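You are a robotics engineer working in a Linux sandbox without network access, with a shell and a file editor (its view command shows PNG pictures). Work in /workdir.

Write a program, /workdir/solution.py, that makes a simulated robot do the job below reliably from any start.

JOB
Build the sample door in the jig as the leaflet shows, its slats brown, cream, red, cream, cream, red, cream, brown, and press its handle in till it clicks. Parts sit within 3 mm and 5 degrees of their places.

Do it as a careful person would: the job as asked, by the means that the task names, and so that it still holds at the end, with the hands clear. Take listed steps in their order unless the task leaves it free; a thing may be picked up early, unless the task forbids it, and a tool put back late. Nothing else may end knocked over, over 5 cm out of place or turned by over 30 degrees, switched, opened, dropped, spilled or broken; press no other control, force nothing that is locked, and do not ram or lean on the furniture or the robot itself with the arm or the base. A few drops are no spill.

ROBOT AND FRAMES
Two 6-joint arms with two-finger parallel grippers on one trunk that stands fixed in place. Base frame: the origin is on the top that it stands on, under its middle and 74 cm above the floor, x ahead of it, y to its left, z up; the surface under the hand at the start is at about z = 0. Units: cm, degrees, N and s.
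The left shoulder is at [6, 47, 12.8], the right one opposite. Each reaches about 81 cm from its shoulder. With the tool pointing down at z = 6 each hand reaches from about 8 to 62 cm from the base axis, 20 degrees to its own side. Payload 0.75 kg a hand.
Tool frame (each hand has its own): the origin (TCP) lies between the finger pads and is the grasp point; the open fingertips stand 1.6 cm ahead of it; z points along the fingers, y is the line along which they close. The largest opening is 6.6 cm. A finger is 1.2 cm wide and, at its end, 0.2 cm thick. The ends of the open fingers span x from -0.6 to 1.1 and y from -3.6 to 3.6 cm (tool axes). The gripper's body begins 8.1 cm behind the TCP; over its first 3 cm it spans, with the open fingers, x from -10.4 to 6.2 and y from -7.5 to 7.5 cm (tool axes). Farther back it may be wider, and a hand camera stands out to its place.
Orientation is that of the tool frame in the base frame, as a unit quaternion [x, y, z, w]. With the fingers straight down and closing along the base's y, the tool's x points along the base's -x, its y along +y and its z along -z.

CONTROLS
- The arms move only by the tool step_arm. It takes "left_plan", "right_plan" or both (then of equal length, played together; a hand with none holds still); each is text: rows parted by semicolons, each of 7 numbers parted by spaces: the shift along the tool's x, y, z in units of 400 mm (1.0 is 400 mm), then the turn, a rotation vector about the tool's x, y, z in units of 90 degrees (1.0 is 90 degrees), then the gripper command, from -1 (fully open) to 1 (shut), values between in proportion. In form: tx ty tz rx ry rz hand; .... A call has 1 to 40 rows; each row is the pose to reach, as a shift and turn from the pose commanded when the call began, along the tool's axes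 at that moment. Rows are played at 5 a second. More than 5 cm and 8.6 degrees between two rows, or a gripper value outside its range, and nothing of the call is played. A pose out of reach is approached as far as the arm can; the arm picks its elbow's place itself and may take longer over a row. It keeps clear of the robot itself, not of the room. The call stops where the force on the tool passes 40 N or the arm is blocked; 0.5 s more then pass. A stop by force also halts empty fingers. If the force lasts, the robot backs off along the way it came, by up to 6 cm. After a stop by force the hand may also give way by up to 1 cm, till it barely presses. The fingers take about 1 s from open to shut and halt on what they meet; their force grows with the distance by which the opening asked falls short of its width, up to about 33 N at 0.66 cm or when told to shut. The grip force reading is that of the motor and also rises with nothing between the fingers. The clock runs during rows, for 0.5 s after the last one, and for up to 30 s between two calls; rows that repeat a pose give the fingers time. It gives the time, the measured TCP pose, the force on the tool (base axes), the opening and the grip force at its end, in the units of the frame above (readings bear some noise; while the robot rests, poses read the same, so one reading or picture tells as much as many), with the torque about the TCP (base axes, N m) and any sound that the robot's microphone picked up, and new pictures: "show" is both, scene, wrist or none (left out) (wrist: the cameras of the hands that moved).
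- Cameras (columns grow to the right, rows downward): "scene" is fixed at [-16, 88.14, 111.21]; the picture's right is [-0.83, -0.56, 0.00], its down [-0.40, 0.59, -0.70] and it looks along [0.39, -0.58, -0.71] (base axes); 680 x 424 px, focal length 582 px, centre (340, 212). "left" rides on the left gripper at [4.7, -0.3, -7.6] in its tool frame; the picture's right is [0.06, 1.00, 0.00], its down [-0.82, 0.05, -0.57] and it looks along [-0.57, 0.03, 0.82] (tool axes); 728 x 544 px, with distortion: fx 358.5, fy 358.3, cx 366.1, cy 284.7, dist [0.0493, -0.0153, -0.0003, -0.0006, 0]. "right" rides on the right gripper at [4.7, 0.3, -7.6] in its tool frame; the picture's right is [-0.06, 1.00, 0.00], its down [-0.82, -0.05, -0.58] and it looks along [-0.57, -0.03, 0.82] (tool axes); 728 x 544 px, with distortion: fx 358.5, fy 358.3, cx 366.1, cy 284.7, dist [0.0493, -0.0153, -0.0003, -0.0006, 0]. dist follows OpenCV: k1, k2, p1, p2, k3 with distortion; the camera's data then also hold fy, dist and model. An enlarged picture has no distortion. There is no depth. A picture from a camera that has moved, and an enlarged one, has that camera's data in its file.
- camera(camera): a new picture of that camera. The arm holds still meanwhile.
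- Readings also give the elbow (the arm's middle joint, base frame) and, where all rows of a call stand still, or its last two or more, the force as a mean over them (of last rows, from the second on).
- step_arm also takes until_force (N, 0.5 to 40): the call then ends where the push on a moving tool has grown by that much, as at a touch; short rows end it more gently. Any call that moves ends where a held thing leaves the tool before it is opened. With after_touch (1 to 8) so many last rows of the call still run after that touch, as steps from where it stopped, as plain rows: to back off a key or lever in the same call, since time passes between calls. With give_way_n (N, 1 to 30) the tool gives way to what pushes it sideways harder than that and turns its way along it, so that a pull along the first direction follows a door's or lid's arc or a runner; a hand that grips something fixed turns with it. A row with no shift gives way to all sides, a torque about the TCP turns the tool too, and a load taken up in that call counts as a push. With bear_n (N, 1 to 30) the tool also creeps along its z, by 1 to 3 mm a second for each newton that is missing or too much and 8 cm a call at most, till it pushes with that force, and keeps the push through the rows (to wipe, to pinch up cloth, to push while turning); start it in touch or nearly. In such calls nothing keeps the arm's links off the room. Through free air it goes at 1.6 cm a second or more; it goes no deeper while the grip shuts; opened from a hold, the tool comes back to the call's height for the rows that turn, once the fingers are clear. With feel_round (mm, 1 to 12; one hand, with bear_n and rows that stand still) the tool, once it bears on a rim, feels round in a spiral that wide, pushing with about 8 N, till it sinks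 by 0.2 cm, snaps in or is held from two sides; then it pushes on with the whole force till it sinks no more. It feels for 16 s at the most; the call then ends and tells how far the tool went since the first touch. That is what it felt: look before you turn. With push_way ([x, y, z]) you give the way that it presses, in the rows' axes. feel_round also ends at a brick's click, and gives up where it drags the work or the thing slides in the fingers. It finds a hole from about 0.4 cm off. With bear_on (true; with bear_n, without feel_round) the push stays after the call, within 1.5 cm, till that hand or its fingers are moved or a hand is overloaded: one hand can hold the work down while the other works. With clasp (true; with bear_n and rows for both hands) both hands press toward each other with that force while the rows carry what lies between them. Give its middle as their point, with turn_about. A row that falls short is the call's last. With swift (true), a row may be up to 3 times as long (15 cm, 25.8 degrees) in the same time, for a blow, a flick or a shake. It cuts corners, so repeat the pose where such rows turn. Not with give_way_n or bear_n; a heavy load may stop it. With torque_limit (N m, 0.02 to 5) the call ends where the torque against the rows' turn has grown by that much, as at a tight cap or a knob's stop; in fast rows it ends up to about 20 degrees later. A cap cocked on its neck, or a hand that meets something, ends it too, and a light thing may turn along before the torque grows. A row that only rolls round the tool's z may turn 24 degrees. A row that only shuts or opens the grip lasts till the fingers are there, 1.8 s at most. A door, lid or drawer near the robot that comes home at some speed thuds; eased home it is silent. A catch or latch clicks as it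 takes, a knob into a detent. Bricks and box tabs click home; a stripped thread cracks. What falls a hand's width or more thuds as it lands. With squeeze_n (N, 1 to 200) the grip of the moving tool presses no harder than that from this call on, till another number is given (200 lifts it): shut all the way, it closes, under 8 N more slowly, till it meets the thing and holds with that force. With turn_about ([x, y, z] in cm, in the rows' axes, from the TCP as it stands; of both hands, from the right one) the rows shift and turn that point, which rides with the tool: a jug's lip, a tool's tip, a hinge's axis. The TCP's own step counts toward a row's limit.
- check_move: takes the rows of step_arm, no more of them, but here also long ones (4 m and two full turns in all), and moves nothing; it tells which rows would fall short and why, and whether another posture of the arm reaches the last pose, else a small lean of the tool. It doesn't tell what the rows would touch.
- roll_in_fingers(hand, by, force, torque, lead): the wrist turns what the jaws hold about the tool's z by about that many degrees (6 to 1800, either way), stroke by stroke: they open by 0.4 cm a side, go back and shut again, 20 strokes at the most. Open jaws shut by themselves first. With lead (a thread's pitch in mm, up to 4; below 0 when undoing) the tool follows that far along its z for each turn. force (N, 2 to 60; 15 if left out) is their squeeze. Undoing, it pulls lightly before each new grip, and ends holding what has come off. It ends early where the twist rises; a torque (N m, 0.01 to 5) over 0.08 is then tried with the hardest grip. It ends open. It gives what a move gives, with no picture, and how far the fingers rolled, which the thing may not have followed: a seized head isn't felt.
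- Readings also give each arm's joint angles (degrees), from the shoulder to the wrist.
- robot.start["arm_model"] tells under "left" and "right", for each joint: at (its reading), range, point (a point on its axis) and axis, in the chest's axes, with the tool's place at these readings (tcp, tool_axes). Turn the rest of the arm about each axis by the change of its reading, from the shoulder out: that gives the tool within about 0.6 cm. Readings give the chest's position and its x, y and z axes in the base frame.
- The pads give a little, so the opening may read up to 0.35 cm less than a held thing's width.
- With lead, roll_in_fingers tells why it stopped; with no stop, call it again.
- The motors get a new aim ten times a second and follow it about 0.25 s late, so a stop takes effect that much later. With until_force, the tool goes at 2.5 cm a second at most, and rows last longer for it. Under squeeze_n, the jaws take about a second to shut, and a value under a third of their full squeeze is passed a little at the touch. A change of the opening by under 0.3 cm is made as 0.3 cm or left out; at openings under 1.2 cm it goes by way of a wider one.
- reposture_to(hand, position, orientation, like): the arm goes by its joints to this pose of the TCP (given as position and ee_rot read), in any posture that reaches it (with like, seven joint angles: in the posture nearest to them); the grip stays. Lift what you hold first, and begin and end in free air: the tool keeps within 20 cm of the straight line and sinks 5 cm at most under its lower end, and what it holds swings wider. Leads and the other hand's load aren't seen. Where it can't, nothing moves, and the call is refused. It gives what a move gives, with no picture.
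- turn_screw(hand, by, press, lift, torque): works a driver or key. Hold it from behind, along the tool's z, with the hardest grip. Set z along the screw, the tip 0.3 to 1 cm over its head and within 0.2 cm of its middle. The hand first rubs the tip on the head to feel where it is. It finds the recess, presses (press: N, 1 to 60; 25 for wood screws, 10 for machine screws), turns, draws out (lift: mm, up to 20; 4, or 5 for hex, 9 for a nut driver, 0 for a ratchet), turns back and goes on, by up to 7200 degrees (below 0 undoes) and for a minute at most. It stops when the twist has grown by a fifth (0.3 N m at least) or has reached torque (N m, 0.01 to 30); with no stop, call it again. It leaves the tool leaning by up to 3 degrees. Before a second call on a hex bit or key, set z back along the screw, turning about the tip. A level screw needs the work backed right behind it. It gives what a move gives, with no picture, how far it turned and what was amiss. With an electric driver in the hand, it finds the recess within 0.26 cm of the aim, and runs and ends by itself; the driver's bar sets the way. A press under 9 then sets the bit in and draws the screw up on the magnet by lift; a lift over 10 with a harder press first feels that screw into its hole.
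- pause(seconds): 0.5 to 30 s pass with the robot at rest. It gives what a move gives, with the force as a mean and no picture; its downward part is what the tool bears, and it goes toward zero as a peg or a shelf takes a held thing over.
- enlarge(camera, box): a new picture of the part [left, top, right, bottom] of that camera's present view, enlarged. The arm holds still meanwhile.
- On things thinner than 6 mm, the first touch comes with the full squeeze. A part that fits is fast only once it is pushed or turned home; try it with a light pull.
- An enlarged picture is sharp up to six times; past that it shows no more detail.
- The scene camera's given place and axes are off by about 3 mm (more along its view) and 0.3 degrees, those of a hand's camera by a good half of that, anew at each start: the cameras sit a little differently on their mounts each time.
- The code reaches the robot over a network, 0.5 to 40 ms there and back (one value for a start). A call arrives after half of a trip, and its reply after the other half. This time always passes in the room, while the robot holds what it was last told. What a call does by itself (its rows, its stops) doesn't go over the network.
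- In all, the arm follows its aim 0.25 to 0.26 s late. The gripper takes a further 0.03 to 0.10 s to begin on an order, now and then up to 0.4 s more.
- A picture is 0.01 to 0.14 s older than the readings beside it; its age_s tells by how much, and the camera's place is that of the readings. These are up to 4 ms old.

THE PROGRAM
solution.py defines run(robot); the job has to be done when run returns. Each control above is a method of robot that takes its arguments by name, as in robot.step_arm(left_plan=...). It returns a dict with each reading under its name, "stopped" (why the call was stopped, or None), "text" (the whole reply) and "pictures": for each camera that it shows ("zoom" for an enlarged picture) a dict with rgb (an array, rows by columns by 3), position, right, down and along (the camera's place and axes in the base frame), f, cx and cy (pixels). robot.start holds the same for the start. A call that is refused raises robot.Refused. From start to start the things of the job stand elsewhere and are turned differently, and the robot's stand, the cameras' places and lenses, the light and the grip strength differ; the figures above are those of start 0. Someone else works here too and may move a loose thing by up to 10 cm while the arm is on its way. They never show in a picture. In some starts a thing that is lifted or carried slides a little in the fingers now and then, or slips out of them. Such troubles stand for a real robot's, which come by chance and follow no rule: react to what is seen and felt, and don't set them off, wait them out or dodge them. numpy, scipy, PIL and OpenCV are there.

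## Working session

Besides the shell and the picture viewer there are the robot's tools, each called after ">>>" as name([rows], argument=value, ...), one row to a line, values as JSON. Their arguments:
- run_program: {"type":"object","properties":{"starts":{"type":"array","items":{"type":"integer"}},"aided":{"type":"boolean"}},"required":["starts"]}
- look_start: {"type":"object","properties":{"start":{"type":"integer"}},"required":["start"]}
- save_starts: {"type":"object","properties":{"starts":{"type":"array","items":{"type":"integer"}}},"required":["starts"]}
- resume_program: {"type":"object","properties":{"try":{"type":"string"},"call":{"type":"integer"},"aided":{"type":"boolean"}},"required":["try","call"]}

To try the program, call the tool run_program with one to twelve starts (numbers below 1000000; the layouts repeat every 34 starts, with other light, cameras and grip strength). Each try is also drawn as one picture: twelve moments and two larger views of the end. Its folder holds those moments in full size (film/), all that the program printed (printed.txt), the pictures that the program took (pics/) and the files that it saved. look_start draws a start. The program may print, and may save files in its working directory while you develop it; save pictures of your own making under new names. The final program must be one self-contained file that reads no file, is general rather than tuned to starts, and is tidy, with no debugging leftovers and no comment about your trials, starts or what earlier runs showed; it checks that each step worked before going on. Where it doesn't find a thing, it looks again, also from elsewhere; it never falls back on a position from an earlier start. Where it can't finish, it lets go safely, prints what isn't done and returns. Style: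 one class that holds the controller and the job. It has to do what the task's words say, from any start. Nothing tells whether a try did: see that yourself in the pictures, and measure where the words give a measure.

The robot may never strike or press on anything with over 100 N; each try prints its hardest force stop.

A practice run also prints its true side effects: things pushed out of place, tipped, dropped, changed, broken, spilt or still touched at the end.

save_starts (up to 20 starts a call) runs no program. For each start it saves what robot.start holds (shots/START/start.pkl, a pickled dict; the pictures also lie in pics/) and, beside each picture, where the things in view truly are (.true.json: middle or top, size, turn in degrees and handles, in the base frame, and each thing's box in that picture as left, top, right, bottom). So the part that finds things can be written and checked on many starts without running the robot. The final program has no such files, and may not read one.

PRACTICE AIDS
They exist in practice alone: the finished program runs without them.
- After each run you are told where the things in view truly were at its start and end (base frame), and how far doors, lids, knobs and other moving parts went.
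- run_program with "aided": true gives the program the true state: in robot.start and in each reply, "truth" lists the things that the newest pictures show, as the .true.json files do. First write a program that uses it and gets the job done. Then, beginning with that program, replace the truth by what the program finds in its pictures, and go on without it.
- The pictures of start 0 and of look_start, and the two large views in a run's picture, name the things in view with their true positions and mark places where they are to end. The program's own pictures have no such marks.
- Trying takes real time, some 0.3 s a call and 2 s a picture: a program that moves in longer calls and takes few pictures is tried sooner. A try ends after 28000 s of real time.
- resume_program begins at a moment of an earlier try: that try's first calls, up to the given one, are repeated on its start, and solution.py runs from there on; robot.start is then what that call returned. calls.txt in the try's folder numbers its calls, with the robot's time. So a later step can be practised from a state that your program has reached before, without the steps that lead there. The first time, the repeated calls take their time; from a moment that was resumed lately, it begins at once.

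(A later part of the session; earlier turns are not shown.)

```bash
cd /workdir; ls; ls src dev runs; wc -l src/*.py dev/*.py; cat src/a_geometry.py
```

```text
dev
dump.py
pics
runs
shots
solution.py
src
start0
dev:
__pycache__
an1.pkl
an1.py
an2.py
an3.py
an4.py
an5.py
ba.py
ba3.pkl
base.py
bp.py
build.py
cal.py
cal2.pkl
cal2.py
edit.py
fake.py
feas.py
grip.py
harness.py
jig0.py
kin.py
lay.pkl
lay.py
mont.py
plot.py
show.py
t_fit.py
t_plan.py
vis.py

runs:
003_start3
004_start3
005_start3
006_start3
007_start3
008_start3
009_start3
010_start0
010_start6
011_start22
011_start23
011_start3
012_start3
012_start40
013_start3

src:
a_geometry.py
b_vision.py
c_control.py
e_job.py
   274 src/a_geometry.py
   166 src/b_vision.py
   353 src/c_control.py
   320 src/e_job.py
    12 dev/an1.py
    12 dev/an2.py
    14 dev/an3.py
    18 dev/an4.py
    16 dev/an5.py
   106 dev/ba.py
    52 dev/base.py
     4 dev/bp.py
     6 dev/build.py
    18 dev/cal.py
    36 dev/cal2.py
    41 dev/edit.py
    24 dev/fake.py
    18 dev/feas.py
    12 dev/grip.py
    72 dev/harness.py
    18 dev/jig0.py
    37 dev/kin.py
    25 dev/lay.py
    11 dev/mont.py
    15 dev/plot.py
    19 dev/show.py
    14 dev/t_fit.py
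    20 dev/t_plan.py
    70 dev/vis.py
  1803 total
"""Builds the slatted sample door in its jig and presses its handle in.

Lengths are in cm and angles in degrees. A pose is a 4 x 4 matrix; most helpers also take stacks of them.
A part's own frame lies in its middle, with x along it, y through its thickness and z across its height.
"""
import itertools
from types import SimpleNamespace as Record

import cv2
import numpy as np
from scipy.linalg import block_diag
from scipy.ndimage import maximum_filter
from scipy.spatial.transform import Rotation


# ---------------------------------------------------------------- geometry

def shift(x, y, z):
    T = np.tile(np.eye(4), np.broadcast(x, y, z).shape + (1, 1))
    T[..., 0, 3], T[..., 1, 3], T[..., 2, 3] = x, y, z
    return T


def turn(axis, angle):
    """A turn about the axis "x", "y" or "z"."""
    i, j = {"x": (1, 2), "y": (2, 0), "z": (0, 1)}[axis]
    angle = np.radians(angle)
    T = np.tile(np.eye(4), angle.shape + (1, 1))
    T[..., i, i] = T[..., j, j] = np.cos(angle)
    T[..., j, i], T[..., i, j] = np.sin(angle), -np.sin(angle)
    return T


def pose_of(step):
    """The pose of six numbers: a shift and a rotation vector."""
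    step = np.array(step, float)
    T = shift(step[..., 0], step[..., 1], step[..., 2])
    turns = Rotation.from_rotvec(step[..., 3:].reshape(-1, 3), degrees=True).as_matrix()
    T[..., :3, :3] = turns.reshape(T[..., :3, :3].shape)
    return T


def step_of(T):
    turns = Rotation.from_matrix(T[..., :3, :3].reshape(-1, 3, 3)).as_rotvec(degrees=True)
    return np.concatenate([T[..., :3, 3], turns.reshape(T[..., :3, 3].shape)], -1)


def frame(position, axes):
    T = shift(*position)
    T[:3, :3] = Rotation.from_matrix(np.column_stack(axes)).as_matrix()
    return T


def inverse(T):
    return np.linalg.inv(T)


def carry(T, points):
    return np.asarray(points, float) @ np.swapaxes(T[..., :3, :3], -1, -2) + T[..., None, :3, 3]


def length(vectors):
    return np.linalg.norm(vectors, axis=-1)


def unit(vectors):
    return vectors / np.maximum(length(vectors), 1e-9)[..., None]


def apart(A, B):
    """The distance and the angle between two poses."""
    step = step_of(inverse(A) @ B)
    return length(step[..., :3]), length(step[..., 3:])


def between(A, B, shares):
    return A @ pose_of(np.multiply.outer(shares, step_of(inverse(A) @ B)))


def box(x, y, z):
    """A box as its low and high corner; a single number stands for the span from minus to plus that."""
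    return np.array([sorted(s) if np.ndim(s) else (-s, s) for s in (x, y, z)], float).T


def mirrored(boxes, axis):
    boxes = np.array(boxes).reshape(-1, 2, 3)
    return np.concatenate([boxes, np.sort(boxes * (1 - 2 * np.eye(3)["xyz".index(axis)]), axis=1)])


def corners(bounds):
    return np.array(list(itertools.product(*bounds.T)))


def spheres_in(boxes):
    """Spheres (x, y, z, radius) that roughly fill these boxes."""
    spheres = []
    for low, high in boxes:
        radius = (high - low).min() / 2
        spans = [np.linspace(a + radius, b - radius, 1 + int(np.ceil((b - a - 2.2 * radius) / max(1.5 * radius, 0.9))))
                 for a, b in zip(low, high)]
        spheres += [(*centre, 1.15 * radius) for centre in itertools.product(*spans)]
    return np.array(spheres)


def edge_sites(boxes, spacing):
    """Short pieces of the edges of a union of boxes: middle, half span, outward direction and edge number."""
    cuts = [np.unique(np.r_[boxes[:, :, k].ravel().round(4), -1e3, 1e3]) for k in range(3)]
    cells = np.stack(np.meshgrid(*[(c[1:] + c[:-1]) / 2 for c in cuts], indexing="ij"), -1)[..., None, :]
    filled = ((cells > boxes[:, 0]) & (cells < boxes[:, 1])).all(-1).any(-1)
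    sites = []
    for a, b, c in ((0, 1, 2), (1, 2, 0), (2, 0, 1)):
        grid = filled.transpose(a, b, c)
        for j, k in np.ndindex(grid.shape[1] - 1, grid.shape[2] - 1):
            first = 0
            for around, run in itertools.groupby(map(tuple, grid[:, j:j + 2, k:k + 2].reshape(-1, 4))):
                last = first + len(list(run))
                start, span, first = cuts[a][first], cuts[a][last] - cuts[a][first], last
                if sum(around) % 2 == 0 or span < 0.25:
                    continue
                count, edge = int(np.ceil(span / spacing)), len(sites)
                for n in range(count):
                    site = np.zeros((3, 3))
                    site[0, [a, b, c]] = start + span * (n + 0.5) / count, cuts[b][j + 1], cuts[c][k + 1]
                    site[1, a] = 0.36 * span / count
                    site[2, [b, c]] = np.array(around) @ [(1, 1), (1, -1), (-1, 1), (-1, -1)]
                    site[0] -= site[2] * BEVEL * (sum(around) == 1)
                    sites.append((*site.ravel(), edge))
    sites = np.array(sites)
    return Record(middle=sites[:, :3], half=sites[:, 3:6], out=sites[:, 6:9], edge=sites[:, 9].astype(int))


def shape(*groups, flips="", spacing=1.5):
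    """A rigid shape made of boxes; flips names the axes about which half a turn leaves it as it is."""
    boxes = np.concatenate([np.reshape(group, (-1, 2, 3)) for group in groups])
    bounds = np.array([boxes[:, 0].min(0), boxes[:, 1].max(0)])
    return Record(boxes=boxes, bounds=bounds, half=bounds[1], sites=edge_sites(boxes, spacing),
                  flips=np.array([np.eye(4)] + [turn(axis, 180) for axis in flips]))


def solids(pairs):
    """Packs pairs of a pose and its boxes for tests on all the boxes at once."""
    pairs = [(T, np.reshape(boxes, (-1, 2, 3))) for T, boxes in pairs]
    boxes = np.concatenate([boxes for _, boxes in pairs])
    poses = np.concatenate([np.tile(T, (len(boxes), 1, 1)) for T, boxes in pairs]) @ shift(*boxes.mean(1).T)
    half = (boxes[:, 1] - boxes[:, 0]) / 2
    return Record(into=inverse(poses)[:, :3].astype(np.float32), half=half.astype(np.float32),
                  middle=poses[:, :3, 3], reach=np.einsum("mij,mj->mi", abs(poses[:, :3, :3]), half))


def into_solids(packed, points, chosen=slice(None)):
    """The points in the frame of each box, as (axis, box, point)."""
    into = packed.into[chosen].transpose(1, 0, 2)
    return into[..., :3] @ points.T.astype(np.float32) + into[..., 3:]


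def gap_to(packed, centres, radii, limit=6.0):
    """For each row of spheres, its least distance from the boxes, up to the limit."""
    points, pad = centres.reshape(-1, 3), radii.max() + limit
    near = ((packed.middle + packed.reach > points.min(0) - pad)
            & (packed.middle - packed.reach < points.max(0) + pad)).all(1)
    beyond = np.maximum(abs(into_solids(packed, points, near)) - packed.half[near].T[..., None], 0)
    gaps = np.sqrt((beyond * beyond).sum(0).min(0, initial=1e4)).reshape(centres.shape[:-1]) - radii
    return np.minimum(gaps.min(-1), limit)


def hidden(packed, points, eye):
    """Which points have a box between them and the eye."""
    start, end = into_solids(packed, points), into_solids(packed, eye[None])
    way = np.where(abs(end - start) < 1e-6, 1e-6, end - start)
    middle, span = -start / way, packed.half.T[..., None] / abs(way)
    enter, leave = (middle - span).max(0), (middle + span).min(0)
    return ((leave > np.maximum(enter, 0)) & (enter < 1) & (leave < 1)).any(0)


# ---------------------------------------------------------------- the job

BEVEL = 0.015
SHAPES = {
    "slat": shape(box(7.44, 0.65, 0.8), box(8.25, 0.3, 0.8), flips="xyz"),
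    "rail": shape(box(7.46, 0.95, 1.5), box(8.25, 0.3, 1.5), flips="xyz"),
    "slotted rail": shape(box(7.46, 0.95, (-1.5, 0.3)), mirrored(box(7.46, (0.2, 0.95), 1.5), "y"),
                          mirrored([box((3.05, 7.46), 0.95, 1.5), box((3.05, 8.25), 0.3, 1.5)], "x"), flips="z"),
    "stile": shape(box(12, 0.95, (-1.6, 0.72)), mirrored(box(12, (0.35, 0.95), 1.6), "y"), flips="z"),
    "handle": shape(box(4.2, 0.6, (0.85, 2.05)), box(4.0, 0.7, (-1.05, -0.8)), box(3.0, 0.17, (-2.05, -1.0)),
                    flips="z", spacing=1.0),
    "jig": shape(box(15, 4.95, (0, 0.82)), box(7.47, 3, (0, 3)), mirrored(box(13.5, (1.005, 3), (0, 3)), "y"),
                 mirrored([box((10.76, 13.5), 3, (0, 3)), box((10.76, 13), 2.15, (0, 6.85)),
                           *mirrored(box((9.15, 13), (1.005, 2.15), (0, 6.85)), "y")], "x"), spacing=2.0),
    "leaflet": shape(box(21, (0, 0.2), (0, 29.7)), spacing=3.0),
}
JIG_HULL = np.concatenate([[box(16.5, 4.95, (0, 0.9)), box(13.5, 3, (0, 3))],
                           mirrored(box((9.15, 13), 2.15, (0, 6.85)), "x")])
POCKET_MIDDLE, POCKET_FLOOR, POCKET_TOP, DECK, DOOR_TOP = 9.115, 0.82, 6.85, 3.0, 24.82


# ---------------------------------------------------------------- the robot

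HANDS = ("left", "right")
OTHER = {"left": "right", "right": "left"}
SIDE = {"left": 1, "right": -1}
ELBOW, FOREARM, WRIST = (5.955, 0, 30.0), 30.0, 19.98
JOINT_RANGE = np.array([(-172, -100, 24, -170, 8, -170), (172, 68, 172, 170, 122, 170)])
OPEN = 6.6
UPPER_ARM_BOXES = np.array([box(3.5, 3.5, (-3, 27)), box((-3, 9), 3.5, (24, 33.5))])
FOREARM_BOXES = np.array([box(3, 3, (-3, 33))])
HAND_BOXES = np.array([box(1.8, 7.5, (-10.2, -7.5)), box((-3.8, 1.5), 2.2, (-13.5, -8.7)),
                       box((-11.5, -6.7), 2.2, (-13.8, -9.6)), box((-7, -3), 2.2, (-13.8, -11.5)),
                       box((1.7, 6.2), 1.2, (-9.7, -7.3)), box(3.7, 3.7, (-23, -13.5))])
FURNITURE = np.array([box((-30, 6), 6, (0, 6)), box((-40, 4), 4.5, (0, 110)), box((-4.5, 16.5), (36.5, 57.5), (0, 3)),
                      box((-4.5, 16.5), (-57.5, -36.5), (0, 3))])
TABLE = box(200, 200, (-50, 0))


def shoulder_of(hand):
    return shift(6, 47 * SIDE[hand], 12.8)


def link_poses(shoulder, joints):
    """The poses of upper arm, forearm and tool."""
    q = np.moveaxis(joints, -1, 0)
    upper = shoulder @ turn("z", q[0]) @ turn("y", q[1])
    fore = upper @ shift(*ELBOW) @ turn("y", q[2]) @ turn("z", q[3])
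    return upper, fore, fore @ shift(0, 0, FOREARM) @ turn("y", q[4]) @ turn("z", q[5]) @ shift(0, 0, WRIST)


def joints_for(shoulder, tool):
    """The joint angles for a tool pose, elbow up; a pose beyond reach gives a stretched arm."""
    tool = inverse(shoulder) @ tool
    x, y, z = np.moveaxis(tool[..., :3, 3] - WRIST * tool[..., :3, 2], -1, 0)
    upper, far, lean = length(ELBOW), np.sqrt(x * x + y * y + z * z), np.arctan2(np.hypot(x, y), z)
    at_shoulder = np.arccos(np.clip((upper ** 2 + far ** 2 - FOREARM ** 2) / (2 * upper * far), -1, 1))
    at_wrist = np.arccos(np.clip((FOREARM ** 2 + far ** 2 - upper ** 2) / (2 * FOREARM * far), -1, 1))
    pan, lift, slope = np.degrees([np.arctan2(y, x), lean - at_shoulder - np.arctan2(ELBOW[0], ELBOW[2]),
                                   lean + at_wrist])
    rest = turn("y", -slope) @ turn("z", -pan) @ tool
    wrist = np.degrees([np.arctan2(rest[..., 1, 2], rest[..., 0, 2]), np.arccos(np.clip(rest[..., 2, 2], -1, 1)),
                        np.arctan2(rest[..., 2, 1], -rest[..., 2, 0])])
    return np.stack([pan, lift, slope - lift, *wrist], -1)


def slack(joints):
    """How many degrees the nearest joint is from the end of its range."""
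    return np.minimum(joints - JOINT_RANGE[0], JOINT_RANGE[1] - joints).min(-1)


def gravity_load(joints):
    """The rough torque of the arm's own weight on each joint, in N m."""
    upper, fore, tool = link_poses(np.eye(4), joints)
    elbow, wrist = fore[..., :3, 3], tool[..., :3, 3] - WRIST * tool[..., :3, 2]
    hand = 9 * (tool @ [-0.8, 0, -10, 1])[..., :3]
    arm = hand + 7 * (elbow + wrist) / 2
    levers = [0 * hand, arm + 8 * elbow / 2, arm - 16 * elbow, hand - 9 * wrist, hand - 9 * wrist, hand - 9 * wrist]
    axes = [upper[..., :3, 1]] * 3 + [fore[..., :3, 2], fore[..., :3, 1], tool[..., :3, 2]]
    return np.stack([(np.cross(lever, [0, 0, -0.01]) * axis).sum(-1) for lever, axis in zip(levers, axes)], -1)


def finger_boxes(opening):
    """Both tapering fingers and their sliders, as slices."""
    slices = [box((0.1 - 0.424 * b, 1.1 + 0.273 * b), (0, min(0.15 + 0.33 * b, 2)), (1.6 - b, 1.6 - a))
              for a, b in itertools.pairwise((0, 0.7, 1.5, 2.5, 3.6, 5, 7))] + [box(2.2, (0.5, 2.7), (-8, -5.4))]
    return mirrored(np.array(slices) + (0, opening / 2, 0), "y")


def finger_spheres(opening):
    spheres = []
    for back in (0.2, 0.6, 1.2, 2, 3, 4.2, 5.6, 7, 8.5):
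        wide = min(back, 6.6)
        radius, low, high = min(0.12 + 0.17 * back, 1.3), 0.1 - 0.424 * wide, 1.1 + 0.273 * wide
        spheres += [(x, side * (opening / 2 + radius), 1.6 - back, radius * (1 + 0.04 * back))
                    for x in np.linspace(low + radius, high - radius, 3) for side in (-1, 1)]
    return np.array(spheres)


ARM_SPHERES = [spheres_in(boxes) + (0, 0, 0, 0.3) for boxes in (UPPER_ARM_BOXES[1:], FOREARM_BOXES, HAND_BOXES)]
```

```bash
cd /workdir; cat src/b_vision.py; cat src/c_control.py
```

```text
# ---------------------------------------------------------------- fitting shapes to pictures

def view_of(picture):
    tone = cv2.GaussianBlur(16 * np.sqrt(picture["rgb"].astype(np.float32)), (0, 0), 0.7)
    lens = picture.get("dist")
    return Record(rgb=picture["rgb"], tone=tone, size=np.array(tone.shape[1::-1]), screens=[],
                  pose=frame(picture["position"], [picture[axis] for axis in ("right", "down", "along")]),
                  focal=np.array([picture["f"], picture.get("fy", picture["f"])]),
                  centre=np.array([picture["cx"], picture["cy"]]) - 0.5, lens=np.zeros(4) if lens is None else lens[:4])


def project(view, points, pose=None):
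    """The pixels of points; those behind the camera land far outside the picture."""
    local = carry(inverse(view.pose if pose is None else pose), points)
    x, y = np.moveaxis(local[..., :2] / np.maximum(local[..., 2:], 0.5), -1, 0)
    k1, k2, p1, p2 = view.lens
    r = np.minimum(x * x + y * y, 2.5)
    scale = 1 + k1 * r + k2 * r * r
    bent = np.stack([x * scale + 2 * p1 * x * y + p2 * (r + 2 * x * x),
                     y * scale + 2 * p2 * x * y + p1 * (r + 2 * y * y)], -1)
    return np.where(local[..., 2:] > 0.5, bent * view.focal + view.centre, -1e4)


def in_picture(view, pixels, border=3):
    return ((pixels > border) & (pixels < view.size - border)).all(-1)


def sample(image, pixels):
    places = pixels.reshape(len(pixels), -1, 2).astype(np.float32)
    values = cv2.remap(image, places, None, cv2.INTER_LINEAR, borderMode=cv2.BORDER_REPLICATE)
    return values.reshape(*pixels.shape[:-1], -1)


def screens_of(view, bodies):
    return solids([(view.pose @ T, boxes) for T, boxes in view.screens] + [(b.pose, b.shape.boxes) for b in bodies])


def freedom(movers, about, spread):
    """Lets views and bodies move together in the frame about, by six standard deviations or a matrix root."""
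    root = np.diag(spread)[:, np.nonzero(spread)[0]] if np.ndim(spread) == 1 else spread
    return Record(movers=movers, about=about.copy(), root=np.array(root, float))


def visible_sites(view, bodies, others, freedoms):
    """The edge pieces that a view should show, and how each freedom moves them across themselves, in pixels."""
    packed, rows = screens_of(view, bodies + others), []
    for number, body in enumerate(bodies):
        sites, R = body.shape.sites, body.pose[:3, :3]
        middle, half = carry(body.pose, sites.middle), sites.half @ R.T
        ends = np.stack([middle - half, middle + half])
        pixels = project(view, ends)
        seen = in_picture(view, pixels).all(0) & (length(pixels[1] - pixels[0]) > 1.5)
        for end in ends:
            seen[seen] = ~hidden(packed, (end + 0.06 * sites.out @ R.T)[seen], view.pose[:3, 3])
        middle, along = middle[seen], (pixels[1] - pixels[0])[seen] / 2
        pixel, normal = project(view, middle), unit(along[:, ::-1] * (-1, 1))
        pull = np.stack([((project(view, middle + 1e-3 * e) - pixel) * normal).sum(-1) * 1e3 for e in np.eye(3)], -1)
        slopes = []
        for free in freedoms:
            sign = any(m is body for m in free.movers) - any(m is view for m in free.movers)
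            twist = np.radians(np.cross(middle - free.about[:3, 3], pull))
            slopes.append(sign * np.hstack([pull @ free.about[:3, :3], twist @ free.about[:3, :3]]) @ free.root)
        rows.append((pixel, along, normal, np.hstack(slopes), length(pull), sites.edge[seen] + 1000 * number))
    return Record(**dict(zip(("pixel", "along", "normal", "slope", "scale", "edge"), map(np.concatenate, zip(*rows)))))


def edge_strength(view, sites, offsets):
    """The colour step across each site at these offsets, with only its peaks kept apart, in units of the noise."""
    line = sites.pixel[:, None] + np.linspace(-1, 1, 7)[:, None] * sites.along[:, None]
    across = offsets[:, None] * sites.normal[:, None]
    sides = [sample(view.tone, line[:, None] + (across + side * sites.normal[:, None])[:, :, None]).mean(2)
             for side in (-0.75, 0.75)]
    strength = length(sides[1] - sides[0]) / view.noise
    peak = np.zeros(strength.shape, bool)
    peak[:, 1:-1] = (strength[:, 1:-1] >= strength[:, 2:]) & (strength[:, 1:-1] > strength[:, :-2])
    return strength, peak & in_picture(view, sites.pixel[:, None] + across, 1)


def edge_candidates(view, sites):
    """For each edge of the shapes, the straight lines in the picture that it may be."""
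    reach = int(np.clip(3 * length(sites.slope).max(), 5, 70))
    strength, peak = edge_strength(view, sites, np.arange(-reach, reach + 1.0))
    evidence = np.where(peak, np.clip(np.log(strength / 2.5 + 1e-6), -0.5, 1.6), -0.5)
    evidence = np.maximum(evidence, maximum_filter(evidence, (1, 3)) * 0.8 - 0.1)
    evidence = np.pad(evidence, ((0, 0), (reach + 2, reach + 2)), constant_values=-0.5)
    lines = []
    for edge in np.unique(sites.edge):
        index = np.nonzero(sites.edge == edge)[0]
        slope, run = sites.slope[index[[0, -1]]], length(sites.pixel[index] - sites.pixel[index[0]])
        spread, swing = length(slope.mean(0)) + 1, length(slope[1] - slope[0]) / 2 + 0.3
        offset, tilt = np.meshgrid(*[np.arange(-n, n + 1) for n in np.minimum([3 * spread, 3 * swing], reach).astype(int)])
        place = offset[..., None] + tilt[..., None] * (2 * run / max(run[-1], 1e-6) - 1)
        score = evidence[index, np.rint(place).astype(int) + 2 * reach + 2].sum(-1) * 2.2 / len(index) ** 0.5
        rank = score - 0.5 * (offset / spread) ** 2 - 0.5 * (tilt / swing) ** 2
        good = (rank == maximum_filter(rank, (5, 3))) & (score > 0.7)
        best = np.argsort(-rank[good])[:7]
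        if len(best):
            lines.append(Record(slope=slope, ends=np.stack([offset - tilt, offset + tilt], -1)[good][best],
                                score=score[good][best], noise=0.9 + 0.03 * spread + 0.015 * sites.scale[index].mean()))
    return lines


def best_match(lines, start, width=150):
    """Beam search for the choice of lines that one motion explains best."""
    mean, spread, score = -start[None], np.eye(len(start))[None], np.zeros(1)
    for line in sorted(lines, key=lambda line: -line.score.max()):
        cross = spread @ line.slope.T
        weight = inverse(line.slope @ cross + line.noise ** 2 * np.eye(2))
        miss = line.ends - (mean @ line.slope.T)[:, None]
        gain = (line.score - 0.5 * (miss @ weight * miss).sum(-1)
                + 0.5 * np.log(np.linalg.det(weight) * line.noise ** 4)[:, None])
        sure = (np.linalg.det(weight) * line.noise ** 4 > 0.1) & (gain.max(1) > 0)
        options = score[:, None] + np.c_[np.where(sure, -1e3, 0), np.where(gain > -4, gain, -1e3)]
        keep = np.argsort(-options.ravel())[:width]
        parent, choice = np.divmod(keep[options.ravel()[keep] > options.max() - 40], options.shape[1])
        blend = (cross @ weight)[parent] * (choice > 0)[:, None, None]
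        mean = mean[parent] + (blend @ miss[parent, choice - 1][..., None])[..., 0]
        spread, score = spread[parent] - blend @ np.swapaxes(cross[parent], 1, 2), options[parent, choice]
    return start + mean[0]


def fit_edges(views, bodies, others, freedoms):
    """Moves views and bodies, as their freedoms allow, till the bodies' edges lie on those in the pictures.

    The other bodies only hide edges. Each body gets the number of its pieces of edge that were in view and the
    share of them that was found; each freedom gets its step and the covariance that is left of that step.
    """
    starts = {id(mover): (mover, mover.pose.copy()) for free in freedoms for mover in free.movers}
    cuts = np.cumsum([0] + [free.root.shape[1] for free in freedoms])
    state = np.zeros(cuts[-1])
    offsets = np.arange(-4, 4.1, 0.5)
    for view in views:
        view.noise = max(1.0, np.median(length(view.tone[::5, 2::5] - view.tone[::5, :-2:5])) * 0.5)
    for tolerance in (None, None, 1.5, 1.0, 0.7, 0.7):
        sights = [(view, visible_sites(view, bodies, others, freedoms)) for view in views]
        sights = [(view, sites) for view, sites in sights if len(sites.edge)]
        if tolerance is None:
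            state = best_match([line for sight in sights for line in edge_candidates(*sight)], state)
        else:
            normal, pull, tally = np.eye(len(state)), -state, np.zeros((2, len(bodies)))
            for view, sites in sights:
                strength, peak = edge_strength(view, sites, offsets)
                noise = tolerance * (0.8 + 0.01 * sites.scale)
                near = peak * np.minimum(strength, 8) / (1 + (offsets / noise[:, None]) ** 2)
                pick = np.clip(near.argmax(1), 1, len(offsets) - 2)
                low, top, high = (strength[np.arange(len(pick)), pick + k] for k in (-1, 0, 1))
                miss = offsets[pick] + np.clip(0.25 * (low - high) / np.minimum(low - 2 * top + high, -1e-6), -0.5, 0.5)
                real = np.clip(top / 3 - 0.6, 0, 1) * peak.any(1)
                weight = real / (noise ** 2 + miss ** 2)
                normal += sites.slope.T @ (sites.slope * weight[:, None])
                pull += sites.slope.T @ (weight * miss)
                found = (real > 0.3) & (abs(miss) < 2 * noise)
                tally += [np.bincount(sites.edge // 1000, w, len(bodies)) for w in (None, found)]
            state = state + np.linalg.solve(normal, pull)
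        for mover, pose in starts.values():
            mover.pose = pose
        for free, a, b in zip(freedoms, cuts, cuts[1:]):
            free.step = free.root @ state[a:b]
            for mover in free.movers:
                mover.pose = free.about @ pose_of(free.step) @ inverse(free.about) @ mover.pose
    for free, a, b in zip(freedoms, cuts, cuts[1:]):
        free.left = free.root @ inverse(normal)[a:b, a:b] @ free.root.T
    for body, shown, found in zip(bodies, *tally):
        body.shown, body.found = shown, found / max(shown, 1)


# ---------------------------------------------------------------- the controller and the job

# What may be amiss in an arm, as standard deviations: its foot, its camera's mount, and for each joint an offset,
# a give under load and a wave. The first three numbers place both arms against the jig.
ARM_DOUBT = np.r_[0.25, 0.25, 0.2, 0.2, 0.2, 0.2, 0.17, 0.17, 0.2, 0.2, 0.2, 0.2,
                  1.5, 1.5, 1.5, 3, 3, 3, 0, 0.1, 0.1, 0.7, 0.7, 0.7, [0.25] * 12]
DOUBT = np.r_[1.5, 1.5, 2, ARM_DOUBT, ARM_DOUBT]
CAMERA_DOUBT = np.array([0.12, 0.12, 0.12, 0.15, 0.15, 0.15])
JOINT_WEIGHT = np.array([1.3, 1.2, 1.0, 0.5, 0.6, 0.35])
FRICTION, SAG = np.array([0.13, 0.6, 0.42, 0.17, 0.17, 0.15]), 0.14
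PARKED = {hand: np.array([0.0, -25, 105, 0, 100, 0]) for hand in HANDS}


class Setback(Exception):
    """A step didn't work out; the job goes on from what is then seen."""


class DoorBuilder:
    def __init__(self, robot):
        self.robot, self.reading = robot, robot.start
        self.random = np.random.default_rng(1)
        self.errors, self.doubt = np.zeros(len(DOUBT)), np.diag(DOUBT ** 2)
        self.arms = {}
        for hand in HANDS:
            tool, lens = self.read_pose(hand), view_of(robot.start["pictures"][hand])
            self.arms[hand] = Record(aim=tool, adrift=True, goal=self.read_joints(hand), way=np.zeros(6),
                                     trim=np.zeros(6), opening=OPEN, held=None,
                                     mount=inverse(tool) @ lens.pose, lens=lens)
        self.jig, self.loose, self.built = None, [], []
        self.fixtures = []

    # ------------------------------------------------------------ where the arms truly are

    def read_pose(self, hand):
        return frame(self.reading[hand + "_position"], Rotation.from_quat(self.reading[hand + "_ee_rot"]).as_matrix().T)

    def read_joints(self, hand):
        return joints_for(shoulder_of(hand), self.read_pose(hand))

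    def width(self, hand):
        return self.reading[hand + "_grip_width"]

    def arm_errors(self, hand, errors=None):
        errors = self.errors if errors is None else errors
        first = 3 + len(ARM_DOUBT) * HANDS.index(hand)
        return errors[..., first:first + len(ARM_DOUBT)].reshape(errors.shape[:-1] + (-1, 6)).swapaxes(0, -2)

    def shoulder(self, hand, errors=None):
        x, y, angle = (self.errors if errors is None else errors)[..., :3].T
        common = shift(36 + x, y, 0) @ turn("z", angle) @ shift(-36, 0, 0)
        return common @ shoulder_of(hand) @ pose_of(self.arm_errors(hand, errors)[0])

    def bend(self, hand, read, errors=None):
        """By how much the joints truly differ from their readings."""
        offset, give, sine, cosine = self.arm_errors(hand, errors)[2:]
        return offset + give * gravity_load(read) + sine * np.sin(np.radians(read)) + cosine * np.cos(np.radians(read))

    def mount(self, hand, errors=None):
        return self.arms[hand].mount @ pose_of(self.arm_errors(hand, errors)[1])

    def camera_pose(self, hand, read, errors=None):
        joints = read + self.bend(hand, read, errors)
        return link_poses(self.shoulder(hand, errors), joints)[2] @ self.mount(hand, errors)

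    def joints(self, hand):
        read = self.read_joints(hand)
        return read + self.bend(hand, read)

    def tool(self, hand):
        return link_poses(self.shoulder(hand), self.joints(hand))[2]

    def solve(self, hand, tools):
        return joints_for(self.shoulder(hand), tools)

    def take_picture(self, hand, points=None):
        """A picture from a hand; with points, enlarged to just hold them."""
        if points is None:
            picture = self.robot.camera(camera=hand)["pictures"][hand]
        else:
            lens = self.arms[hand].lens
            pixels = project(lens, points, self.tool(hand) @ self.mount(hand)).clip(0, lens.size)
            half = lens.size * np.clip((np.ptp(pixels, axis=0) / lens.size).max() / 2, 0.12, 0.5)
            middle = ((pixels.min(0) + pixels.max(0)) / 2).clip(half, lens.size - half)
            window = np.rint(np.r_[middle - half, middle + half]).astype(int).tolist()
            picture = self.robot.enlarge(camera=hand, box=window)["pictures"]["zoom"]
        view = view_of(picture)
        view.hand, view.read = hand, joints_for(shoulder_of(hand), view.pose @ inverse(self.arms[hand].mount))
        view.pose = self.camera_pose(hand, view.read)
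        view.screens = self.screens(hand, view.pose)
        return view

    def screens(self, hand, camera):
        """The robot's own boxes, a little larger, as seen from a camera."""
        pad = np.array([[-1] * 3, [1] * 3])
        own = self.arm_boxes(hand)
        return ([(inverse(self.mount(hand)), finger_boxes(self.width(hand)) + 0.06 * pad)]
                + [(inverse(camera) @ T, boxes + 0.2 * pad)
                   for T, boxes in own[:2] + self.arm_boxes(OTHER[hand]) + [(np.eye(4), FURNITURE)]])

    def camera_freedom(self, view, riders=()):
        """Puts a view where the arm's model has it, and gives the freedom that the model leaves it."""
        view.pose = self.camera_pose(view.hand, view.read)
        nudged = self.camera_pose(view.hand, view.read, self.errors + 0.01 * np.eye(len(DOUBT)))
        slope = step_of(inverse(view.pose) @ nudged).T / 0.01
        spread = slope @ self.doubt @ slope.T
        spread += np.diag(CAMERA_DOUBT ** 2 + 0.003 * np.diag(spread))
        free = freedom([view, *riders], view.pose, np.linalg.cholesky(spread))
        free.slope = slope
        return free

    def learn(self, free):
        """Improves the arm's model by what a fit has found out about its camera."""
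        spread = free.root @ free.root.T
        gain = self.doubt @ free.slope.T @ inverse(spread)
        self.errors = self.errors + gain @ free.step
        self.doubt = self.doubt - gain @ (spread - free.left) @ gain.T

    # ------------------------------------------------------------ keeping clear

    def arm_boxes(self, hand, joints=None, opening=None):
        upper, fore, tool = link_poses(self.shoulder(hand), self.joints(hand) if joints is None else joints)
        fingers = finger_boxes(self.width(hand) if opening is None else opening)
        return [(upper, UPPER_ARM_BOXES), (fore, FOREARM_BOXES), (tool, HAND_BOXES), (tool, fingers)]

    def room(self, without=()):
        """Everything that stands in the arms' way, as pairs of a pose and boxes."""
        pairs = [(np.eye(4), TABLE), (np.eye(4), FURNITURE), *self.fixtures]
        pairs += [(self.jig.pose, JIG_HULL)] if self.jig else []
        return pairs + [(part.pose, part.shape.bounds) for part in self.loose + self.built
                        if not any(part is other for other in without)]

    def other_arm(self, hand):
        other = OTHER[hand]
        held = self.arms[other].held
        return self.arm_boxes(other) + ([(self.tool(other) @ held.grasp, held.shape.bounds)] if held else [])

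    def gap_meter(self, hand, pairs, opening=None, held=None):
        """A function that gives, for rows of joint angles, how far the arm and its load stay from the boxes."""
        packed, shoulder = solids(pairs), self.shoulder(hand)
        tool = [ARM_SPHERES[2], finger_spheres(self.width(hand) if opening is None else opening)]
        if held is not None:
            load = spheres_in(held.shape.bounds[None])
            tool.append(np.c_[carry(held.grasp, load[:, :3]), load[:, 3]])
        spheres = ARM_SPHERES[:2] + [np.vstack(tool)]
        radii = np.concatenate([s[:, 3] for s in spheres])

        def gaps(joints):
            links = link_poses(shoulder, np.reshape(joints, (-1, 6)))
            return gap_to(packed, np.concatenate([carry(T, s[:, :3]) for T, s in zip(links, spheres)], 1), radii)
        return gaps

    def find_path(self, hand, goal, tries=150):
        """Corners of a way in joint angles that keeps clear of everything, or None."""
        start = self.joints(hand)
        gaps = self.gap_meter(hand, self.room() + self.other_arm(hand), held=self.arms[hand].held)
        ends = np.array([start, goal])
        end_gaps = gaps(ends)

        def cost(a, b):
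            return length((a - b) * JOINT_WEIGHT)

        def clear(a, b):
            rows = np.linspace(a, b, 2 + int(cost(a, b) / 2.5))
            need = np.minimum(3.0, (end_gaps - 0.15 + 0.12 * cost(rows[:, None], ends)).min(1))
            return all((gaps(rows[k::4]) >= need[k::4]).all() for k in range(min(4, len(rows))))

        if clear(start, goal):
            return [start, goal]
        trees, found = [[[start]], [[goal]]], []
        for attempt in range(tries):
            side = attempt % 2
            branch = trees[side][int(len(trees[side]) * self.random.random() ** 3)]
            node = branch[-1] + (ends[1 - side] - branch[-1]) * self.random.uniform(0, 0.6)
            node = np.clip(node + self.random.normal(0, 1, 6) * self.random.uniform(4, 20) / JOINT_WEIGHT
                           - (0, 8, 0, 0, 0, 0), *JOINT_RANGE)
            if gaps(node)[0] < 3 or not clear(branch[-1], node):
                continue
            trees[side].append(branch + [node])
            for twig in sorted(trees[1 - side], key=lambda twig: cost(twig[-1], node) + 15 * len(twig))[:2]:
                if clear(node, twig[-1]):
                    found.append((branch + [node] + twig[::-1])[::1 - 2 * side])
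                    break
            if len(found) >= 4:
                break
        if not found:
            return None
        way = min(found, key=lambda way: sum(cost(a, b) + 8 for a, b in itertools.pairwise(way)))
        for k in list(range(len(way) - 2, 0, -1)):
            if clear(way[k - 1], way[k + 1]):
                del way[k]
        for k, share in itertools.product(range(1, len(way) - 1), (0.5, 0.3)):
            node = way[k] + share * ((way[k - 1] + way[k + 1]) / 2 - way[k])
            if clear(way[k - 1], node) and clear(node, way[k + 1]):
                way[k] = node
        return way

    # ------------------------------------------------------------ moving

    def send(self, hand, aims, **options):
        """Plays these aims as rows, with more rows where they lie far apart. True if nothing cut it short."""
        arm, rows = self.arms[hand], []
        for before, after in itertools.pairwise([arm.aim, *aims]):
            far, angle = apart(before, after)
            count = 1 + int(max(far / 4.8, angle / 8.2))
            rows += list(between(before, after, np.arange(1, count + 1) / count))
        while rows:
            steps = step_of(inverse(arm.aim) @ np.array(rows[:40]))
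            count = np.argmax(np.r_[length(steps[:, 3:]), 180] > 150)
            numbers = np.c_[steps[:count] / ([40] * 3 + [90] * 3), np.full(count, 1 - 2 * arm.opening / OPEN)]
            plan = ";".join(" ".join(f"{number:.6f}" for number in row) for row in numbers)
            self.reading = self.robot.step_arm(**{hand + "_plan": plan}, **options)
            arm.aim, rows = rows[count - 1], rows[count:]
            if self.reading["stopped"] or "out of reach" in self.reading["text"]:
                arm.aim, arm.goal, arm.adrift = self.read_pose(hand), self.read_joints(hand), True
                return False
        return True

    def anchor(self, hand):
        """Gives the arm an aim that is known exactly, which it isn't at the start or after a stop."""
        arm, aim = self.arms[hand], shift(0, 0, 0.5) @ self.read_pose(hand)
        try:
            self.reading = self.robot.reposture_to(hand=hand, position=aim[:3, 3].tolist(),
                                                   orientation=Rotation.from_matrix(aim[:3, :3]).as_quat().tolist(),
                                                   like=list(self.reading[hand + "_joint angles"]))
        except self.robot.Refused:
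            return
        arm.aim, arm.goal, arm.adrift = aim, self.read_joints(hand), bool(self.reading["stopped"])

    def play(self, hand, joints, **options):
        """Takes the arm through rows of true joint angles, with its aim ahead by what friction and weight take."""
        arm = self.arms[hand]
        read = joints - self.bend(hand, joints - self.bend(hand, joints))
        aims = read + arm.trim - SAG * gravity_load(read)
        for row, aim in zip(read, aims):
            arm.way, arm.goal = np.clip(arm.way + (row - arm.goal) / 0.06, -1, 1), row
            aim += FRICTION * arm.way
        return self.send(hand, link_poses(shoulder_of(hand), aims)[2], **options)

    def glide(self, hand, tools, pace=1.5, **options):
        """Moves the tool on straight lines through these poses, by about pace cm a row."""
        rows, here = [], link_poses(self.shoulder(hand), self.arms[hand].goal + self.bend(hand, self.arms[hand].goal))[2]
        for before, after in itertools.pairwise([here, *tools]):
            far, angle = apart(before, after)
            count = int(np.ceil(max(far, angle / 4, 0.01) / pace))
            rows += list(between(before, after, np.arange(1, count + 1) / count))
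        joints = self.solve(hand, np.array(rows))
        if slack(joints).min() < -2.5:
            raise Setback(f"the {hand} arm can't follow this line")
        return self.play(hand, joints, **options)

    def settle(self, hand, tool, within=0.12, tries=5):
        """Nudges the joints till the tool is at this pose; the wrist moves in jerks, so the big joints make up for it."""
        arm = self.arms[hand]
        for _ in range(tries):
            now, wanted = self.tool(hand), tool.copy()
            far, angle = apart(now, tool)
            if far < within and angle < 0.55:
                return True
            if angle < 0.45:
                wanted[:3, :3] = now[:3, :3]
            error = np.clip(self.solve(hand, wanted) - self.joints(hand), -1.5, 1.5)
            error[3:] *= abs(error[3:]) > 0.17
            way = np.where(abs(error) > 0.04, np.sign(error), arm.way)
            aim = joints_for(shoulder_of(hand), arm.aim) + error + 0.85 * FRICTION * (way - arm.way)
            arm.way, arm.goal = way, self.read_joints(hand) + error
            arm.trim = np.clip(aim - arm.goal + SAG * gravity_load(arm.goal) - FRICTION * way, -1.5, 1.5)
            if not self.play(hand, (arm.goal + self.bend(hand, arm.goal))[None]):
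                return False
        return apart(self.tool(hand), tool)[0] < 2.5 * within

    def grip(self, hand, opening):
        arm = self.arms[hand]
        arm.opening = min(opening, OPEN)
        self.send(hand, [arm.aim])
        for _ in range(3):
            before = self.width(hand)
            if abs(before - arm.opening) < 0.2:
                break
            self.send(hand, [arm.aim])
            if abs(self.width(hand) - before) < 0.03:
                break

    def follow(self, hand, way):
        """Goes along the corners of a way, easing into and out of each."""
        if self.arms[hand].adrift:
            self.anchor(hand)
        rows = []
        for a, b in itertools.pairwise(way):
            fine = np.linspace(a, b, 30)
            far, angle = apart(*(link_poses(np.eye(4), part)[2] for part in (fine[:-1], fine[1:])))
            effort = np.max([far / 4.2, angle / 7.6, np.full(29, abs(b - a).max() / 29 / 9)], 0) + 1e-6
            effort = np.r_[0, np.cumsum(effort)]
            strides = np.minimum(np.arange(1, np.ceil(effort[-1]) + 3), 2.5)
            strides = np.minimum(strides, strides[::-1])
            shares = np.interp(np.cumsum(strides) / strides.sum(), effort / effort[-1], np.linspace(0, 1, 30))
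            rows += list(a + np.outer(shares, b - a))
        self.arms[hand].trim = np.zeros(6)
        if not self.play(hand, np.array(rows)):
            raise Setback(f"the {hand} arm was stopped on its way")

    def go(self, hand, goal):
        """Moves an arm to these joint angles, with the other arm out of the way if need be."""
        other = OTHER[hand]
        crowded = self.gap_meter(hand, self.other_arm(hand), held=self.arms[hand].held)(goal)[0] < 1
        way = None if crowded else self.find_path(hand, goal)
        if way is None and not self.arms[other].held:
            aside = self.find_path(other, PARKED[other], 400)
            if aside:
                self.follow(other, aside)
        way = way or self.find_path(hand, goal, 500)
        if way is None:
            raise Setback(f"no free way for the {hand} arm")
        self.follow(hand, way)

    # ------------------------------------------------------------ looking

    def viewpoint(self, hand, points, toward, distance, leeway=15.0, avoid=(), without=()):
        """Joint angles at which a hand's camera sees the points, from about this direction and distance, or None."""
        count, middle = 1500, points.mean(0)
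        back = unit(unit(np.array(toward, float)) + self.random.normal(0, np.radians(leeway), (count, 3)))
        far = distance * self.random.uniform(0.85, 1.3, count)
        right = unit(np.cross(back, self.random.normal(size=(count, 3))))
        cameras = shift(*(middle + back * far[:, None]).T)
        cameras[:, :3, :3] = np.stack([right, np.cross(right, back), -back], -1)
        cameras = cameras @ turn("x", -self.random.uniform(5, 28, count))
        mount = self.mount(hand)
        joints = self.solve(hand, cameras @ inverse(mount))
        cost = (np.degrees(np.arccos(np.clip(back @ unit(np.array(toward, float)), -1, 1))) / leeway
                + 3 * abs(far / distance - 1) + length((joints - self.joints(hand)) * JOINT_WEIGHT) / 60)
        lens = self.arms[hand].lens
        pixels = project(lens, points, cameras)
        fingers = solids([(inverse(mount), finger_boxes(self.width(hand)))])
        chosen = np.nonzero(slack(joints) > 3)[0]
        local = carry(inverse(cameras[chosen]), points)
        seen = in_picture(lens, pixels[chosen], 15) & ~hidden(fingers, local.reshape(-1, 3), np.zeros(3)).reshape(local.shape[:2])
        cost[chosen] += 8 * (1 - seen.mean(1))
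        gaps = self.gap_meter(hand, self.room() + list(avoid), held=self.arms[hand].held)
        blockers, best = solids(self.room(without)[1:] + list(avoid)), (np.inf, None)
        for k in chosen[np.argsort(cost[chosen])][:120]:
            if cost[k] < best[0] and gaps(joints[k])[0] > 2.5:
                best = min(best, (cost[k] + 8 * hidden(blockers, points, cameras[k, :3, 3]).mean(), k))
        return None if best[1] is None else joints[best[1]]

    def sight_jig(self, view):
        """Fits the jig in a view and learns from it where that arm truly is."""
        free = self.camera_freedom(view)
        fit_edges([view], [self.jig], self.loose + self.built, [free])
        good = self.jig.shown > 50 and self.jig.found > 0.75
        if good:
            self.learn(free)
        return good
```

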